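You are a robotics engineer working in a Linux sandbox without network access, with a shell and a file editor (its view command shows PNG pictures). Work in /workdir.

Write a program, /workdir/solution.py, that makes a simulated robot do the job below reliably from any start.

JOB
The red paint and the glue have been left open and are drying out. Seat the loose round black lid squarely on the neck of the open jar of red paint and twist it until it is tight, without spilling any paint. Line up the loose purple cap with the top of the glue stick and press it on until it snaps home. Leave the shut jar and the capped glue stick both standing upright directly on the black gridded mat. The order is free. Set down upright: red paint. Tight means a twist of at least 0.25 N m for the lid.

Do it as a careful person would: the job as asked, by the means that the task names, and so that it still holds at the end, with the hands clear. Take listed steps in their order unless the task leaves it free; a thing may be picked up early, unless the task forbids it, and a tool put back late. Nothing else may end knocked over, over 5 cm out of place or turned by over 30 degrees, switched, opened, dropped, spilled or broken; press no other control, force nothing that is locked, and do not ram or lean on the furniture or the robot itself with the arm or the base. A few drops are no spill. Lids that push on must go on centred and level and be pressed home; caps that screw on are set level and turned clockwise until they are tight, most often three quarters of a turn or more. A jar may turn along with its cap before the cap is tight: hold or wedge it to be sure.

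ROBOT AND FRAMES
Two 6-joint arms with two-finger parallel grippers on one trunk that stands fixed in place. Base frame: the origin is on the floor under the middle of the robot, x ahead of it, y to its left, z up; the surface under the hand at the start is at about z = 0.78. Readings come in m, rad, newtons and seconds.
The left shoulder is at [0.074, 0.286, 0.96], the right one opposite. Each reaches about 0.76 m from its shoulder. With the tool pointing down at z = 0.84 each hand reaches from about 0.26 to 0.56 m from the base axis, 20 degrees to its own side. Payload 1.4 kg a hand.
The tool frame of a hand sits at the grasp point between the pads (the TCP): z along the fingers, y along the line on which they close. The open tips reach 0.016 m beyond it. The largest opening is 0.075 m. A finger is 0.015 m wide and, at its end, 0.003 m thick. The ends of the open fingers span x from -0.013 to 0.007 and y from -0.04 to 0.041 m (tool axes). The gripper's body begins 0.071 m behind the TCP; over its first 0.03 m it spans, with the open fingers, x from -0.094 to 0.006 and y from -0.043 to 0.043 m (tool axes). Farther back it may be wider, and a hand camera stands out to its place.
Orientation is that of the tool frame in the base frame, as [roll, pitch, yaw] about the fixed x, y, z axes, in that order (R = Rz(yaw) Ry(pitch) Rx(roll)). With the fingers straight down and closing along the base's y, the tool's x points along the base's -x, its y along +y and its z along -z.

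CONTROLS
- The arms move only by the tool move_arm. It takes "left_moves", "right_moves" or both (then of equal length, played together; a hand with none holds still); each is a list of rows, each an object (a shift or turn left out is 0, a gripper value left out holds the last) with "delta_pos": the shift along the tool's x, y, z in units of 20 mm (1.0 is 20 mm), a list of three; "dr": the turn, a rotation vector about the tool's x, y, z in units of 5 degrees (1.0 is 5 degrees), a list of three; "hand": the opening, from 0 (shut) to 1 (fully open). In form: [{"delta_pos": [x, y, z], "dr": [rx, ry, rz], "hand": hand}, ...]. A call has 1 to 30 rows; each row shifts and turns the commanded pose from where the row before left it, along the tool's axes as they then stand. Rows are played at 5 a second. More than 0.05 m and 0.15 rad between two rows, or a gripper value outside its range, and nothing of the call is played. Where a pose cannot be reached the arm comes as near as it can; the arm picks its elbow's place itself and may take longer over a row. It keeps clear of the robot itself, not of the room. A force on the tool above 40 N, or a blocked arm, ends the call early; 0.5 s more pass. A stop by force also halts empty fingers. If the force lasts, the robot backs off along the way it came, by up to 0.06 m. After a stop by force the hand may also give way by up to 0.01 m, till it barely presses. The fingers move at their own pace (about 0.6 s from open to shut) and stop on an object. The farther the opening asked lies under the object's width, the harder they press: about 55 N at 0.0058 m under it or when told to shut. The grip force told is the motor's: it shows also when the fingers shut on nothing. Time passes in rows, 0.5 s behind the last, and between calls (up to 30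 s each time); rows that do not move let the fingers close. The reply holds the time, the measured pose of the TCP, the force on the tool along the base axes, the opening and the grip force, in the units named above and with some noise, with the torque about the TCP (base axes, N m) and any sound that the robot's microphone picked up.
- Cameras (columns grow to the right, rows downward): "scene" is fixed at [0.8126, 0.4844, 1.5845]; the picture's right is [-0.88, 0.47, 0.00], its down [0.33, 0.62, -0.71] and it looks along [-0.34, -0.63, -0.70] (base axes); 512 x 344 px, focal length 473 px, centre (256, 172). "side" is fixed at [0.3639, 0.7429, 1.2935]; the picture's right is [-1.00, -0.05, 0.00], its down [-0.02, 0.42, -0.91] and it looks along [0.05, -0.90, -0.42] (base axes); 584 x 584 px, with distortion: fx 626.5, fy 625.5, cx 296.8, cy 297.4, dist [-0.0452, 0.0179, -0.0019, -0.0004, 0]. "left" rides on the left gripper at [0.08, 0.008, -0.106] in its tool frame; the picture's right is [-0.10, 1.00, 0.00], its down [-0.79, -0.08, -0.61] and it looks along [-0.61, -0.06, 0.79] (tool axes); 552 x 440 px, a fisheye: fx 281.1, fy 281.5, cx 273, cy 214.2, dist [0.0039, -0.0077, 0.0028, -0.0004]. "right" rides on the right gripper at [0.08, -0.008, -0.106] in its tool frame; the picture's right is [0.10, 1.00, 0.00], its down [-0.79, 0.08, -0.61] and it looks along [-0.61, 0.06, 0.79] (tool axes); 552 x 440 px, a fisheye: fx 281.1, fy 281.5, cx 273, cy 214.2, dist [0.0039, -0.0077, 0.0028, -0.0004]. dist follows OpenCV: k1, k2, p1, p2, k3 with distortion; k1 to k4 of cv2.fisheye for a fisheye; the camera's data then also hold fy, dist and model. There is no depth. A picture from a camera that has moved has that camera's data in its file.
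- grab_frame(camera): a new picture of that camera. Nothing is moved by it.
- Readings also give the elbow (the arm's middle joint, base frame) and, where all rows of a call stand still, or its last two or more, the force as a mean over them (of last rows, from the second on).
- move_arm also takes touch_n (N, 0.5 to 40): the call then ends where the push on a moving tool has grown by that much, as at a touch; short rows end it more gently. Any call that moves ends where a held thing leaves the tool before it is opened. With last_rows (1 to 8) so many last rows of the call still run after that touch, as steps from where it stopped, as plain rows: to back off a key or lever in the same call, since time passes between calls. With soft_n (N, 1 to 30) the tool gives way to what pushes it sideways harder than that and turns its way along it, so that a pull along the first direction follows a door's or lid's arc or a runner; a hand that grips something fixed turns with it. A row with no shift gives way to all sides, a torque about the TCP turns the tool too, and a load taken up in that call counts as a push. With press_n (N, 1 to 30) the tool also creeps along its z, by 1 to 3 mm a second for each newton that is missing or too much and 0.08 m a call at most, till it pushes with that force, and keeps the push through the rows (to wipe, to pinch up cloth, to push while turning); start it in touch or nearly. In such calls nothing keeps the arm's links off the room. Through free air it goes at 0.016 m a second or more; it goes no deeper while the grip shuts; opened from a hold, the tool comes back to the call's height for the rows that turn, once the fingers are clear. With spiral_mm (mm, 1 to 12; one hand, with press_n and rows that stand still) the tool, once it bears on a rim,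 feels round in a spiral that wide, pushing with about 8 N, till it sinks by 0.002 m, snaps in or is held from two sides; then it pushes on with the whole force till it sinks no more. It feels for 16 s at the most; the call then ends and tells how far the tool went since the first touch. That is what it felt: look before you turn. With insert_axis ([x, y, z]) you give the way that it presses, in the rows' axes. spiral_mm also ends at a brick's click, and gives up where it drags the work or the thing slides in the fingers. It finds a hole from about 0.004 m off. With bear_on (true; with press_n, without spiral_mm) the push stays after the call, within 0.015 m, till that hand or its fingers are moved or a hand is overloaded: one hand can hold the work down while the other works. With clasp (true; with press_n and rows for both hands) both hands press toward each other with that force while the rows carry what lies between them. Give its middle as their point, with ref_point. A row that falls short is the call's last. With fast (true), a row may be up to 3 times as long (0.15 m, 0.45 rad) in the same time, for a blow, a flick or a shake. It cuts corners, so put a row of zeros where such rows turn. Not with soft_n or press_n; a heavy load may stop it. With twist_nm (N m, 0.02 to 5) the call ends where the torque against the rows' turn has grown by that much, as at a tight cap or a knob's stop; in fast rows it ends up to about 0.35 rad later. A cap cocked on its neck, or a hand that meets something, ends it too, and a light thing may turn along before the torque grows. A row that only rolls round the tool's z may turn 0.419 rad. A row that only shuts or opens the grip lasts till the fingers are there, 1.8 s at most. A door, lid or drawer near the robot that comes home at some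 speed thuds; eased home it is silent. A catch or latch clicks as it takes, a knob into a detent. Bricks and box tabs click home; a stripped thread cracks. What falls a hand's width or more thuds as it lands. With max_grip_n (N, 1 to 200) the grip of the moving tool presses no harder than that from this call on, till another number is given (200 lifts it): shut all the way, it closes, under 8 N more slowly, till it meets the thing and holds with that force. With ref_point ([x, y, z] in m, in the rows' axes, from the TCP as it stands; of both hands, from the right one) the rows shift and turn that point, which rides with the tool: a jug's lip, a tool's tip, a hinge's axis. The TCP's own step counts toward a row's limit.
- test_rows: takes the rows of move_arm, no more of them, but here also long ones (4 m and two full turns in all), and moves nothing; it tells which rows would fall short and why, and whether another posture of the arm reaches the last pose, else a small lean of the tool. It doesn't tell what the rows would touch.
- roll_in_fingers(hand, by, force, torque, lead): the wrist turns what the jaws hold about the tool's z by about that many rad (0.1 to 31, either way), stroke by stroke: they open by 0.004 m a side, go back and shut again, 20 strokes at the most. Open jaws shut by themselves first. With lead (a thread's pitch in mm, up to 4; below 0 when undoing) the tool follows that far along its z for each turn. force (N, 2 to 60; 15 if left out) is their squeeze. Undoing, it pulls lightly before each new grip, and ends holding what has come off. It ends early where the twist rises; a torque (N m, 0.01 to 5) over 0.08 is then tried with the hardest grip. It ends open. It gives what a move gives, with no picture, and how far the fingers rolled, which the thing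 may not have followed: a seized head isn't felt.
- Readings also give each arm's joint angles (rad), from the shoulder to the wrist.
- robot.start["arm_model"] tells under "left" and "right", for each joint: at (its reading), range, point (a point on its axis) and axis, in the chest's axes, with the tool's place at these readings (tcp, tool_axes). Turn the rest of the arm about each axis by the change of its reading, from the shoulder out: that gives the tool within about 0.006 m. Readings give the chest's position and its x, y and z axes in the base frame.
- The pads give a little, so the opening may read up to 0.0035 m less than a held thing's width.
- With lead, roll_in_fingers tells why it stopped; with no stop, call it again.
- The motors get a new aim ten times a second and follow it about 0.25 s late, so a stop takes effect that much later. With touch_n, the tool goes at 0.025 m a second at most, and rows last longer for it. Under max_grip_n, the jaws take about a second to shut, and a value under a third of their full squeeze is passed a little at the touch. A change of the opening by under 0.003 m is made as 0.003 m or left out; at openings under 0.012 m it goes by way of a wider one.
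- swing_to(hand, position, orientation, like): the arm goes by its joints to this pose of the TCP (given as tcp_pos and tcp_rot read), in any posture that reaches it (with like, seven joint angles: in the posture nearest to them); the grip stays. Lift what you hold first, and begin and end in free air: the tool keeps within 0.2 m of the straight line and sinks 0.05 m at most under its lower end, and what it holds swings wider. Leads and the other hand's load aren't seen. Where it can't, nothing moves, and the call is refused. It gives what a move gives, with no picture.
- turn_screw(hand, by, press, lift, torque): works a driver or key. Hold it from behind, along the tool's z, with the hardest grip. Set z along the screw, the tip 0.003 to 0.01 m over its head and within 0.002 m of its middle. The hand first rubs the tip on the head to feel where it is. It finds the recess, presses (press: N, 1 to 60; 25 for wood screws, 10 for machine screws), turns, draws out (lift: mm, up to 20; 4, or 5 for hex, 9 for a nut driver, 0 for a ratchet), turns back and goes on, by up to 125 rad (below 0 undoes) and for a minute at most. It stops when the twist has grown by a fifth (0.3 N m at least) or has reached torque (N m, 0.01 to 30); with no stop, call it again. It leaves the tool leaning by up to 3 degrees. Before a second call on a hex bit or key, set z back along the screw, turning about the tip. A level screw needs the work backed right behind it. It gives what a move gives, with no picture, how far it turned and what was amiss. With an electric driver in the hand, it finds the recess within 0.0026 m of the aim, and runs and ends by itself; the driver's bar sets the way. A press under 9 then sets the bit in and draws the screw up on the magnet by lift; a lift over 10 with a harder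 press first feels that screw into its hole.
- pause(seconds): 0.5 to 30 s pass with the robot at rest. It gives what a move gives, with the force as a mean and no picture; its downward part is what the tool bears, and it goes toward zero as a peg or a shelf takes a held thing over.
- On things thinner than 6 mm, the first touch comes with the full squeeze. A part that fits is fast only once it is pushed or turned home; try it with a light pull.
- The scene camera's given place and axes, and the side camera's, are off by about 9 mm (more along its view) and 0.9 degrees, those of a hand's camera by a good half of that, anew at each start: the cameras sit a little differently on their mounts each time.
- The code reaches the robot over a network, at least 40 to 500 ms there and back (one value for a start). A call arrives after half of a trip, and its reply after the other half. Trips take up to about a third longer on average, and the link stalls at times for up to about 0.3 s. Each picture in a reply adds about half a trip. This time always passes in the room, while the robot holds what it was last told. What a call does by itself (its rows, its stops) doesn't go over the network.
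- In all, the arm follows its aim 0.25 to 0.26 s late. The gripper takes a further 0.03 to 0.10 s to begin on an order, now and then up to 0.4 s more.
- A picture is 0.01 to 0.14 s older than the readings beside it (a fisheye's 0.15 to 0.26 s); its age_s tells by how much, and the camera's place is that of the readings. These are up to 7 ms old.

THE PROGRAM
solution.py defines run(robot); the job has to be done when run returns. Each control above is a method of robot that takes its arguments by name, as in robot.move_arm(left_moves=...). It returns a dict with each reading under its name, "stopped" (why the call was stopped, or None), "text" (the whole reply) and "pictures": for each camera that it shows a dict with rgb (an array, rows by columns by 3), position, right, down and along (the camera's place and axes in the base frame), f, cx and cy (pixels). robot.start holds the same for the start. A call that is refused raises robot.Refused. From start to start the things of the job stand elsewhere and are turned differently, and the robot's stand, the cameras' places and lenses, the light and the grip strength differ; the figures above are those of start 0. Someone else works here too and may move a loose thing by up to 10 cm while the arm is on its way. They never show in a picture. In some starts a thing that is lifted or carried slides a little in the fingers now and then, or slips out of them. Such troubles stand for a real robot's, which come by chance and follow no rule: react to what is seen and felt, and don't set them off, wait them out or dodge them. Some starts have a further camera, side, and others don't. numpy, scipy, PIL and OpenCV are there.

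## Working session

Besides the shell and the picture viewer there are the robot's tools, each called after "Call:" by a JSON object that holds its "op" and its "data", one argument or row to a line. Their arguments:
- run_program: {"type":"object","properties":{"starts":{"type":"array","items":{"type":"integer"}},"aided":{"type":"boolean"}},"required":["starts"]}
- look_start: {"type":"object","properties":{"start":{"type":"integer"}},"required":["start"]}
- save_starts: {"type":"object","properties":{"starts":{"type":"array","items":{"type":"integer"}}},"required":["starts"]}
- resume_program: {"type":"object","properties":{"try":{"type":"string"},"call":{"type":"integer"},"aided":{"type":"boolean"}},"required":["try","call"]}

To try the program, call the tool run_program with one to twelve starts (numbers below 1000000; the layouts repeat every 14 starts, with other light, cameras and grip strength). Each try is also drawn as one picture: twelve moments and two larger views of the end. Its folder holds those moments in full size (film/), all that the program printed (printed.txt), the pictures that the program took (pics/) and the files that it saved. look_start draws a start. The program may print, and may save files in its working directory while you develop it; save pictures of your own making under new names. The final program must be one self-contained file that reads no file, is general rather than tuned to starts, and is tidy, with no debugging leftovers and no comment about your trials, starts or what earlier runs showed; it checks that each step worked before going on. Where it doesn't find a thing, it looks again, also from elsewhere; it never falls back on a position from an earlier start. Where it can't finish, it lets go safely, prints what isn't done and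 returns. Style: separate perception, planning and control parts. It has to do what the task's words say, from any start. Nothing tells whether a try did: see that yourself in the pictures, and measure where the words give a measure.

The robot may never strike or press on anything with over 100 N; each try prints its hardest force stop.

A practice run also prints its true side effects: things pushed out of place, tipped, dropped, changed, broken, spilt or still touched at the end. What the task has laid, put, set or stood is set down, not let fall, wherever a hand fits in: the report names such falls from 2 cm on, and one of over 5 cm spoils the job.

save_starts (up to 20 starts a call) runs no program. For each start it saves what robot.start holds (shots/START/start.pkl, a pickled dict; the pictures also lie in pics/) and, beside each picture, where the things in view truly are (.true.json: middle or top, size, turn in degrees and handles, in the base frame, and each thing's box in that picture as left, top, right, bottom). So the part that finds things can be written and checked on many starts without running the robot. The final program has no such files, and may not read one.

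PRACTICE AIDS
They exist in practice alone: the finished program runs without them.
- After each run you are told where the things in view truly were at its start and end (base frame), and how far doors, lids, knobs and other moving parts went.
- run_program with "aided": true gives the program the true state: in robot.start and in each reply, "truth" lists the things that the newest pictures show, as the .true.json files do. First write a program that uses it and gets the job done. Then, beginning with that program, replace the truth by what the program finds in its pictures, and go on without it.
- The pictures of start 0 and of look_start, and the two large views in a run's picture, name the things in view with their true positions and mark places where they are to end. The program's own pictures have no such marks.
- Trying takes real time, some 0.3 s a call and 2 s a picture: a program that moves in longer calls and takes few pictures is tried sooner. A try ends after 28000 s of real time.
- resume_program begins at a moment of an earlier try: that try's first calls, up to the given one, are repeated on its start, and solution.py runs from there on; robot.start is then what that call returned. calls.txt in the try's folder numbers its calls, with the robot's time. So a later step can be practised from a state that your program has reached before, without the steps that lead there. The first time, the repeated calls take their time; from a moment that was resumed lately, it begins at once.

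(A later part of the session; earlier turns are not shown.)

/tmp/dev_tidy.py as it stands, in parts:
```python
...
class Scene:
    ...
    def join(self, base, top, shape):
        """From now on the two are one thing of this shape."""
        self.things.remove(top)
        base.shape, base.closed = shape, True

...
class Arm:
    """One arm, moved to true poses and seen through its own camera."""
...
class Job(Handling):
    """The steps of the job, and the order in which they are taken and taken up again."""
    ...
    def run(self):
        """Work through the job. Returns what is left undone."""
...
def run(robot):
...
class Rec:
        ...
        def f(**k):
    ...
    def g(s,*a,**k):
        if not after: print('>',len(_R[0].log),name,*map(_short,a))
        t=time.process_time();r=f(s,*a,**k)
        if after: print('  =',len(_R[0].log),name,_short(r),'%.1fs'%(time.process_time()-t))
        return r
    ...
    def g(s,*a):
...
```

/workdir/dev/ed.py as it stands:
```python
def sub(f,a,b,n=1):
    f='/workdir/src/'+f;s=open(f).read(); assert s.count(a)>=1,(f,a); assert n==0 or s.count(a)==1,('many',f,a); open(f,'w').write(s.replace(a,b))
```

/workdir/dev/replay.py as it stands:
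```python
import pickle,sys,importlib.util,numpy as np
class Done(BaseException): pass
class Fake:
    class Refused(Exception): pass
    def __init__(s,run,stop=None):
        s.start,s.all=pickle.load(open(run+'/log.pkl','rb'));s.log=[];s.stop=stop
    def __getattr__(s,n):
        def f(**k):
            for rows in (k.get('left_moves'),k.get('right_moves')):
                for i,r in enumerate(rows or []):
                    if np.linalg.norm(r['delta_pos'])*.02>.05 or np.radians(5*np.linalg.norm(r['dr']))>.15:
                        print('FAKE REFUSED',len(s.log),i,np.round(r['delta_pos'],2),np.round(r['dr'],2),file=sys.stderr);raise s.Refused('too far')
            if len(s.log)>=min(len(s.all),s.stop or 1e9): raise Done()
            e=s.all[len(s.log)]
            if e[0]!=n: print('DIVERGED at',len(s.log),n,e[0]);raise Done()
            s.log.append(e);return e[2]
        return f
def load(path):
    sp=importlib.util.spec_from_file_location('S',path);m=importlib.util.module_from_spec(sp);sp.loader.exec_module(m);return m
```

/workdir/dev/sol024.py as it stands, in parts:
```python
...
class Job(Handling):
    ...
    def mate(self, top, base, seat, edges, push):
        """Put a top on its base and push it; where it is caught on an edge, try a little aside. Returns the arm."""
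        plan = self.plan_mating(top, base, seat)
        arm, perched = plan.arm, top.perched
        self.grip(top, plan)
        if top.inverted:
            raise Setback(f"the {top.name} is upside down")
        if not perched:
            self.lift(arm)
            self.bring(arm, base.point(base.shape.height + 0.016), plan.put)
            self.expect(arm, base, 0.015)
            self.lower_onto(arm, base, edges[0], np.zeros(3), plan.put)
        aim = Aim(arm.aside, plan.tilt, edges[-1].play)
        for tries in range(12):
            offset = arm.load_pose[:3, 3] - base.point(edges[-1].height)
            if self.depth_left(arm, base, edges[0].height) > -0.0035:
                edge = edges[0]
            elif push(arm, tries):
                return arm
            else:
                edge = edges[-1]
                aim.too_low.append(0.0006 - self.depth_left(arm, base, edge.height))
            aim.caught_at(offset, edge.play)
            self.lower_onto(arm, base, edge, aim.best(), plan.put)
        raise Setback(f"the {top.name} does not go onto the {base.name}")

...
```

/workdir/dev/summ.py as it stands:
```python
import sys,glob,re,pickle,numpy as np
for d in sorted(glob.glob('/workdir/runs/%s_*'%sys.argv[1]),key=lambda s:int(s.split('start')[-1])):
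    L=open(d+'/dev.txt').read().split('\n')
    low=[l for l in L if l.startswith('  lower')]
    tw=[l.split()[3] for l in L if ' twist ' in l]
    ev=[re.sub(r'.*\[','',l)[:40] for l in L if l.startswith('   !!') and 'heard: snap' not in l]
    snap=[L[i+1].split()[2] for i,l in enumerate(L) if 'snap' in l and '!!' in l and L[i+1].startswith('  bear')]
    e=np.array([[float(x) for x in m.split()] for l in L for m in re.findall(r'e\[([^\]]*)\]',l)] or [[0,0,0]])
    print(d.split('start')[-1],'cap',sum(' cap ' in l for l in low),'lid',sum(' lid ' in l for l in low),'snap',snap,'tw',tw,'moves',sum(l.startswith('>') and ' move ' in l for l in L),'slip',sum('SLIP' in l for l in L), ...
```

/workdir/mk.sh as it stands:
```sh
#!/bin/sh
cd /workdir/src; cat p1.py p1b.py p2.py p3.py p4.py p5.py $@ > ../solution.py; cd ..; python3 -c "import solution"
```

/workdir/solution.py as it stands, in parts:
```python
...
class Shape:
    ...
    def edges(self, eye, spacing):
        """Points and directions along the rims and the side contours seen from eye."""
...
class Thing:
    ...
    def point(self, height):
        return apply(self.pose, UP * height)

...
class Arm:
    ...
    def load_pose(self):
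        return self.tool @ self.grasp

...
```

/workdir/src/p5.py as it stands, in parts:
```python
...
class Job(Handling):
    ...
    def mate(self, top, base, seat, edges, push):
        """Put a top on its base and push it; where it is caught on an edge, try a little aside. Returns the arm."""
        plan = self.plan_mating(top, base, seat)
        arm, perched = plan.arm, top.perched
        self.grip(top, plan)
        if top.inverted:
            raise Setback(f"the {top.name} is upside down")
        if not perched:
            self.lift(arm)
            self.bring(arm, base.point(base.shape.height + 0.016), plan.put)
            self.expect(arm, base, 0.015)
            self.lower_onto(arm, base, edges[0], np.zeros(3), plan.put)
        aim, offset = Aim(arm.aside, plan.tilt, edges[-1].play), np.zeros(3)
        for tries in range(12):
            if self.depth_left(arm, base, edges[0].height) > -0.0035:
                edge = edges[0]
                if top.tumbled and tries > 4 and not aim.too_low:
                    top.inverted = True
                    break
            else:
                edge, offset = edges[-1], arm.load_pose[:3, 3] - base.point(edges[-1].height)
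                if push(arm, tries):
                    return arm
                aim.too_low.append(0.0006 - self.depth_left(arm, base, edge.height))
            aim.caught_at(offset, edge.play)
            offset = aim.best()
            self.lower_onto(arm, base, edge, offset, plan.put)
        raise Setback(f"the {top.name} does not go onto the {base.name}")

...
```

```bash
cd /workdir && python3 - <<'E'
import sys;sys.path.insert(0,'dev')
from ed import sub
sub('p5.py','''                edge, offset = edges[-1], arm.load_pose[:3, 3] - base.point(edges[-1].height)
''','''                edge = edges[-1]
''')
E
./mk.sh dev_rec.py && cp solution.py dev/sol033.py && sed -n '/def mate/,/does not go onto/p' src/p5.py
```

```text
    def mate(self, top, base, seat, edges, push):
        """Put a top on its base and push it; where it is caught on an edge, try a little aside. Returns the arm."""
        plan = self.plan_mating(top, base, seat)
        arm, perched = plan.arm, top.perched
        self.grip(top, plan)
        if top.inverted:
            raise Setback(f"the {top.name} is upside down")
        if not perched:
            self.lift(arm)
            self.bring(arm, base.point(base.shape.height + 0.016), plan.put)
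            self.expect(arm, base, 0.015)
            self.lower_onto(arm, base, edges[0], np.zeros(3), plan.put)
        aim, offset = Aim(arm.aside, plan.tilt, edges[-1].play), np.zeros(3)
        for tries in range(12):
            if self.depth_left(arm, base, edges[0].height) > -0.0035:
                edge = edges[0]
                if top.tumbled and tries > 4 and not aim.too_low:
                    top.inverted = True
                    break
            else:
                edge = edges[-1]
                if push(arm, tries):
                    return arm
                aim.too_low.append(0.0006 - self.depth_left(arm, base, edge.height))
            aim.caught_at(offset, edge.play)
            offset = aim.best()
            self.lower_onto(arm, base, edge, offset, plan.put)
        raise Setback(f"the {top.name} does not go onto the {base.name}")
```

Call:
{"op": "run_program", "data": {
  "starts": [58,24,33,42],
  "aided": true
}}

```text
start 58: the program ran to its end; ended at 460 s after 247 calls; force stops 0; side effects: none; picture: runs/033_start58/film.png
truly, at the start (base frame, m): brick red paint jar middle [0.353, 0.047, 0.809], turned -171.0 degrees; glass craft mat top [0.695, -0.05, 0.786], turned -90.0 degrees; glue stick middle [0.423, -0.16, 0.82], turned 68.0 degrees; glue stick cap middle [0.43, -0.2, 0.793], turned -90.0 degrees; lid middle [0.43, 0.15, 0.786], turned -90.0 degrees; brown crayon twist knob middle [0.547, -0.194, 0.794], turned to 1260.0 degrees (shut 0.0, open 1260.0); brown crayon middle [0.579, -0.154, 0.794], turned -129.0 degrees; brown crayon stick middle [0.613, -0.112, 0.794], slid to 0.028 (shut 0.0, open 0.028); glazed brick panel middle [0.575, 0.28, 0.782], turned -85.0 degrees; wet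 paste panel middle [0.57, -0.375, 0.782], turned -96.0 degrees; brown crayon cap middle [0.68, -0.24, 0.806], turned -90.0 degrees
truly, at the end (base frame, m): brick red paint jar middle [0.585, 0.132, 0.815], turned 155.0 degrees; glass craft mat top [0.695, -0.05, 0.786], turned -90.0 degrees; glue stick middle [0.563, -0.253, 0.826], turned 51.0 degrees; glue stick cap middle [0.563, -0.253, 0.862], turned -175.0 degrees; blank grey board middle [0.565, 0.43, 0.781], turned -93.0 degrees; wet paste panel middle [0.57, -0.375, 0.782], turned -96.0 degrees; glazed brick panel middle [0.575, 0.28, 0.782], turned -85.0 degrees; paste spreader middle [0.575, 0.55, 0.784], turned -12.0 degrees; brown crayon twist knob middle [0.547, -0.194, 0.794], turned to 1260.0 degrees (shut 0.0, open 1260.0); heat tool switch middle [0.645, -0.591, 0.84], slid to -0.0 (shut 0.0, open 0.014); blank grey board middle [0.655, 0.435, 0.781], turned -86.0 degrees; heat tool middle [0.649, -0.574, 0.807], turned -102.0 degrees; lid middle [0.585, 0.132, 0.841], turned -52.0 degrees; brown crayon middle [0.579, -0.154, 0.794], turned -129.0 degrees; backing board middle [0.67, 0.295, 0.781], turned -94.0 degrees; brown crayon cap middle [0.68, -0.24, 0.806], turned -90.0 degrees
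truly, parts that move: brown crayon twist knob turns from 0 (shut) to 1260 (open) degrees: 1260 at the start, 1260 to 1260 on the way, 1260 at the end; brown crayon stick slides from 0 (shut) to 28 (open) mm: 28 at the start, 28 to 28 on the way, 28 at the end; heat tool switch slides from 0 (shut) to 14 (open) mm: -0 at the start, -0 to -0 on the way, -0 at the end; white crayon twist knob turns from 0 (shut) to 1260 (open) degrees: 630 at the start, 630 to 630 on the way, 630 at the end; black crayon twist knob turns from 0 (shut) to 1260 (open) degrees: 630 at the start, 630 to 630 on the way, 630 at the end
Done: jar and glue stick are shut and stand on the mat.

start 24: the program ran to its end; ended at 471 s after 213 calls; force stops 0; side effects: none; picture: runs/033_start24/film.png
truly, at the start (base frame, m): brick red paint jar middle [0.439, -0.016, 0.809], turned -107.0 degrees; glass craft mat top [0.695, 0.0, 0.786], turned -90.0 degrees; glue stick middle [0.479, -0.13, 0.82], turned -132.0 degrees; glue stick cap middle [0.43, -0.15, 0.793], turned -90.0 degrees; lid middle [0.43, 0.2, 0.786], turned -90.0 degrees; brown crayon twist knob middle [0.547, -0.144, 0.794], turned to 1260.0 degrees (shut 0.0, open 1260.0); brown crayon middle [0.579, -0.104, 0.794], turned -129.0 degrees; brown crayon stick middle [0.613, -0.062, 0.794], slid to 0.028 (shut 0.0, open 0.028)
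truly, at the end (base frame, m): brick red paint jar middle [0.586, 0.158, 0.815], turned -135.0 degrees; glass craft mat top [0.695, 0.0, 0.786], turned -90.0 degrees; glue stick middle [0.565, -0.2, 0.826], turned -142.0 degrees; blank grey board middle [0.565, 0.48, 0.781], turned -93.0 degrees; glazed brick panel middle [0.575, 0.33, 0.782], turned -85.0 degrees; wet paste panel middle [0.57, -0.325, 0.782], turned -96.0 degrees; glue stick cap middle [0.565, -0.2, 0.862], turned -101.0 degrees; heat tool switch middle [0.645, -0.541, 0.84], slid to -0.0 (shut 0.0, open 0.014); paste spreader middle [0.575, 0.6, 0.784], turned -12.0 degrees; heat tool middle [0.649, -0.524, 0.807], turned -102.0 degrees; blank grey board middle [0.655, 0.485, 0.781], turned -86.0 degrees; lid middle [0.586, 0.158, 0.841], turned -52.0 degrees; backing board middle [0.67, 0.345, 0.781], turned -94.0 degrees; brown crayon twist knob middle [0.547, -0.144, 0.794], turned to 1260.0 degrees (shut 0.0, open 1260.0)
truly, parts that move: brown crayon twist knob turns from 0 (shut) to 1260 (open) degrees: 1260 at the start, 1260 to 1260 on the way, 1260 at the end; brown crayon stick slides from 0 (shut) to 28 (open) mm: 28 at the start, 28 to 28 on the way, 28 at the end; heat tool switch slides from 0 (shut) to 14 (open) mm: -0 at the start, -0 to -0 on the way, -0 at the end; white crayon twist knob turns from 0 (shut) to 1260 (open) degrees: 630 at the start, 630 to 630 on the way, 630 at the end; black crayon twist knob turns from 0 (shut) to 1260 (open) degrees: 630 at the start, 630 to 630 on the way, 630 at the end
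Done: jar and glue stick are shut and stand on the mat.

start 33: the program ran to its end; ended at 350 s after 192 calls; force stops 0; side effects: none; picture: runs/033_start33/film.png
truly, at the start (base frame, m): brick red paint jar middle [0.426, 0.023, 0.809], turned -143.0 degrees; glass craft mat top [0.695, -0.1, 0.786], turned -90.0 degrees; glue stick middle [0.364, -0.158, 0.82], turned -145.0 degrees; glue stick cap middle [0.43, -0.25, 0.793], turned -90.0 degrees; brown crayon twist knob middle [0.547, -0.244, 0.794], turned to 1260.0 degrees (shut 0.0, open 1260.0); brown crayon middle [0.579, -0.204, 0.794], turned -129.0 degrees; blank grey board middle [0.565, 0.38, 0.781], turned -93.0 degrees; brown crayon stick middle [0.613, -0.162, 0.794], slid to 0.028 (shut 0.0, open 0.028); paste spreader middle [0.575, 0.5, 0.784], turned -12.0 degrees; wet paste panel middle [0.57, -0.425, 0.782], turned -96.0 degrees; lid middle [0.43, 0.1, 0.786], turned -90.0 degrees; brown crayon cap middle [0.68, -0.29, 0.806], turned -90.0 degrees; glazed brick panel middle [0.575, 0.23, 0.782], turned -85.0 degrees; blank grey board middle [0.655, 0.385, 0.781], turned -86.0 degrees
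truly, at the end (base frame, m): brick red paint jar middle [0.585, -0.075, 0.815], turned 145.0 degrees; glass craft mat top [0.695, -0.1, 0.786], turned -90.0 degrees; glue stick middle [0.563, -0.305, 0.826], turned -169.0 degrees; glue stick cap middle [0.563, -0.305, 0.862], turned -96.0 degrees; wet paste panel middle [0.57, -0.425, 0.782], turned -96.0 degrees; blank grey board middle [0.565, 0.38, 0.781], turned -93.0 degrees; brown crayon twist knob middle [0.547, -0.244, 0.794], turned to 1260.0 degrees (shut 0.0, open 1260.0); brown crayon middle [0.579, -0.204, 0.794], turned -129.0 degrees; glazed brick panel middle [0.575, 0.23, 0.782], turned -85.0 degrees; blank grey board middle [0.655, 0.385, 0.781], turned -86.0 degrees; brown crayon cap middle [0.68, -0.29, 0.806], turned -90.0 degrees; heat tool switch middle [0.645, -0.641, 0.84], slid to -0.0 (shut 0.0, open 0.014); heat tool middle [0.649, -0.624, 0.807], turned -102.0 degrees; brown crayon stick middle [0.613, -0.162, 0.794], slid to 0.028 (shut 0.0, open 0.028); backing board middle [0.67, 0.245, 0.781], turned -94.0 degrees; press crank middle [0.765, 0.557, 0.92], turned to 0.0 degrees (shut -10.0, open 739.0)
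truly, parts that move: brown crayon twist knob turns from 0 (shut) to 1260 (open) degrees: 1260 at the start, 1260 to 1260 on the way, 1260 at the end; brown crayon stick slides from 0 (shut) to 28 (open) mm: 28 at the start, 28 to 28 on the way, 28 at the end; heat tool switch slides from 0 (shut) to 14 (open) mm: -0 at the start, -0 to -0 on the way, -0 at the end; white crayon twist knob turns from 0 (shut) to 1260 (open) degrees: 630 at the start, 630 to 630 on the way, 630 at the end; black crayon twist knob turns from 0 (shut) to 1260 (open) degrees: 630 at the start, 630 to 630 on the way, 630 at the end; press crank turns from -10 (shut) to 739 (open) degrees: 0 at the start, 0 to 0 on the way, 0 at the end
Done: jar and glue stick are shut and stand on the mat.

start 42: the program ran to its end; ended at 481 s after 229 calls; force stops 0; side effects: none; picture: runs/033_start42/film.png
truly, at the start (base frame, m): brick red paint jar middle [0.373, -0.089, 0.809], turned 8.0 degrees; glass craft mat top [0.695, -0.1, 0.786], turned -90.0 degrees; glue stick middle [0.354, -0.172, 0.82], turned 173.0 degrees; glue stick cap middle [0.43, -0.25, 0.793], turned -90.0 degrees; lid middle [0.43, 0.1, 0.786], turned -90.0 degrees; brown crayon twist knob middle [0.547, -0.244, 0.794], turned to 1260.0 degrees (shut 0.0, open 1260.0); brown crayon middle [0.579, -0.204, 0.794], turned -129.0 degrees; brown crayon stick middle [0.613, -0.162, 0.794], slid to 0.028 (shut 0.0, open 0.028); wet paste panel middle [0.57, -0.425, 0.782], turned -96.0 degrees; glazed brick panel middle [0.575, 0.23, 0.782], turned -85.0 degrees; brown crayon cap middle [0.68, -0.29, 0.806], turned -90.0 degrees
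truly, at the end (base frame, m): brick red paint jar middle [0.583, 0.09, 0.815], turned -20.0 degrees; glass craft mat top [0.695, -0.1, 0.786], turned -90.0 degrees; glue stick middle [0.561, -0.12, 0.826], turned 168.0 degrees; wet paste panel middle [0.57, -0.425, 0.782], turned -96.0 degrees; blank grey board middle [0.565, 0.38, 0.781], turned -93.0 degrees; brown crayon twist knob middle [0.547, -0.244, 0.794], turned to 1260.0 degrees (shut 0.0, open 1260.0); glazed brick panel middle [0.575, 0.23, 0.782], turned -85.0 degrees; brown crayon middle [0.579, -0.204, 0.794], turned -129.0 degrees; blank grey board middle [0.655, 0.385, 0.781], turned -86.0 degrees; glue stick cap middle [0.561, -0.12, 0.862], turned -78.0 degrees; brown crayon cap middle [0.68, -0.29, 0.806], turned -90.0 degrees; heat tool middle [0.649, -0.624, 0.807], turned -102.0 degrees; brown crayon stick middle [0.613, -0.162, 0.794], slid to 0.028 (shut 0.0, open 0.028); backing board middle [0.67, 0.245, 0.781], turned -94.0 degrees; lid middle [0.583, 0.09, 0.841], turned -49.0 degrees
truly, parts that move: brown crayon twist knob turns from 0 (shut) to 1260 (open) degrees: 1260 at the start, 1260 to 1260 on the way, 1260 at the end; brown crayon stick slides from 0 (shut) to 28 (open) mm: 28 at the start, 28 to 28 on the way, 28 at the end; heat tool switch slides from 0 (shut) to 14 (open) mm: -0 at the start, -0 to -0 on the way, -0 at the end; white crayon twist knob turns from 0 (shut) to 1260 (open) degrees: 630 at the start, 630 to 630 on the way, 630 at the end; press crank turns from -10 (shut) to 739 (open) degrees: 0 at the start, 0 to 0 on the way, 0 at the end; black crayon twist knob turns from 0 (shut) to 1260 (open) degrees: 630 at the start, 630 to 630 on the way, 630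 at the end
Done: jar and glue stick are shut and stand on the mat.
```

```bash
cd /workdir && python3 dev/summ.py 033; grep -h "lower .* cap\|snap" runs/033_start58/dev.txt | cut -c1-110; grep -h "= .* twist" runs/033_start*/dev.txt runs/032_start*/dev.txt; ./mk.sh; cp solution.py dev/final_034.py; wc -l solution.py; grep -nE "open\(|pickle|truth|import (os|sys|time)|TODO|print\(" solution.py; awk 'length>120' solution.py | wc -l
```

```text
24 cap 1 lid 1 snap ['13'] tw ['0.891'] moves 2 slip 0 nolock 2 emax 5.2 rej 0 []
33 cap 1 lid 1 snap ['13'] tw ['0.531'] moves 2 slip 0 nolock 1 emax 3.1 rej 2 []
42 cap 3 lid 2 snap ['13'] tw ['0.623'] moves 2 slip 0 nolock 1 emax 2.7 rej 0 []
58 cap 7 lid 1 snap ['18'] tw ['0.557'] moves 2 slip 1 nolock 8 emax 3.0 rej 0 []
  lower 42 cap tilt 38 edge 78.7 aim [0.0 0.0 0.0] got [1.6 0.3 -5.4]
  lower 49 cap tilt 38 edge 71.5 aim [-1.0 -0.0 0.0] got [0.2 0.0 1.3]
  lower 56 cap tilt 38 edge 71.5 aim [0.8 0.0 0.0] got [3.3 0.1 2.3]
  lower 67 cap tilt 38 edge 71.5 aim [-1.6 -0.0 0.0] got [0.6 -0.0 1.8]
  lower 75 cap tilt 38 edge 71.5 aim [-0.4 -0.0 0.0] got [1.6 -0.2 2.0]
  lower 85 cap tilt 38 edge 71.5 aim [1.2 0.0 0.0] got [4.2 0.0 2.5]
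  lower 94 cap tilt 38 edge 71.5 aim [-2.2 -0.0 0.0] got [0.1 -0.2 1.1]
   !! 97 move_arm None ['heard: snap']
  = 179 twist 0.891 0.0s
  = 158 twist 0.531 0.0s
  = 192 twist 0.623 0.0s
  = 211 twist 0.557 0.0s
  = 365 twist 0.846 0.0s
  = 170 twist 0.599 0.0s
2075 solution.py
2022:            print(f"Setback: {setback}.")
2030:                print(f"Setback while clearing the hands: {setback}.")
2073:        print(f"Not done: {'; '.join(undone)}.")
2075:        print("Done: jar and glue stick are shut and stand on the mat.")
0
```

```bash
cd /workdir && cat > dev/twists.py <<'E'
"""twists.py sol run... : each hand's felt twist along the tightening strokes"""
import sys;sys.path.insert(0,'/workdir/dev')
from rp import *
from multiprocessing import Pool
def work(run):
    S=load(sys.argv[1]);r=Fake('/workdir/runs/'+run);out=io.StringIO();strokes=[];f=S.Arm.twist_felt;g=S.Job.twist
    def felt(s,c): v=f(s,c);strokes[-1].append(v);return v
    def twist(s,h,t,c): strokes.append([f(t,c),f(h,c)]);return g(s,h,t,c)
    S.Arm.twist_felt,S.Job.twist=felt,twist
    try:
        with contextlib.redirect_stdout(out): S.run(r)
    except Done: pass
    return run+''.join('\n   turn '+' '.join('%5.2f'%v for v in s[0::2])+'\n   hold '+' '.join('%5.2f'%-v for v in s[1::2]) for s in strokes)
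if __name__=='__main__':
    for x in Pool(2).imap(work,sys.argv[2:]): print(x)
E
OMP_NUM_THREADS=1 python3 dev/twists.py dev/sol033.py 033_start24 033_start33 033_start42 033_start58; OMP_NUM_THREADS=1 python3 dev/twists.py /tmp/dev_tidy.py 030_start50 030_start51 030_start53 030_start54
```

```text
033_start24
   turn  0.02  0.25  0.37  0.40  0.43  0.45  0.53  0.52  0.55  0.96
   hold -0.01  0.20  0.25  0.32  0.25  0.36  0.45  0.39  0.44  0.82
033_start33
   turn -0.07  0.27  0.33  0.39  0.42  0.44  0.54  0.53  0.55
   hold -0.04  0.10  0.20  0.25  0.30  0.34  0.40  0.42  0.51
033_start42
   turn  0.06  0.31  0.32  0.26  0.41  0.41  0.46  0.55  0.54  0.67
   hold -0.01  0.15  0.17  0.24  0.27  0.28  0.34  0.33  0.42  0.57
033_start58
   turn  0.02  0.29  0.34  0.41  0.41  0.45  0.49  0.53  0.58
   hold  0.05  0.18  0.20  0.29  0.35  0.35  0.38  0.44  0.53
030_start50
   turn  0.08  0.29  0.32  0.38  0.39  0.44  0.52  0.53  0.57  0.67
   hold  0.03  0.17  0.17  0.24  0.25  0.37  0.38  0.37  0.40  0.49
030_start51
   turn  0.01  0.28  0.35  0.38  0.47  0.50  0.49  0.51  0.54  0.54
   hold -0.00  0.17  0.21  0.28  0.32  0.32  0.48  0.38  0.42  0.46
030_start53
   turn -0.01  0.30  0.40  0.39  0.45  0.48  0.59  0.60
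   hold -0.02  0.16  0.21  0.25  0.33  0.34  0.40  0.44
030_start54
   turn -0.06  0.23  0.33  0.36  0.48  0.44  0.53  0.58
   hold  0.00  0.11  0.18  0.26  0.30  0.34  0.37  0.44
```

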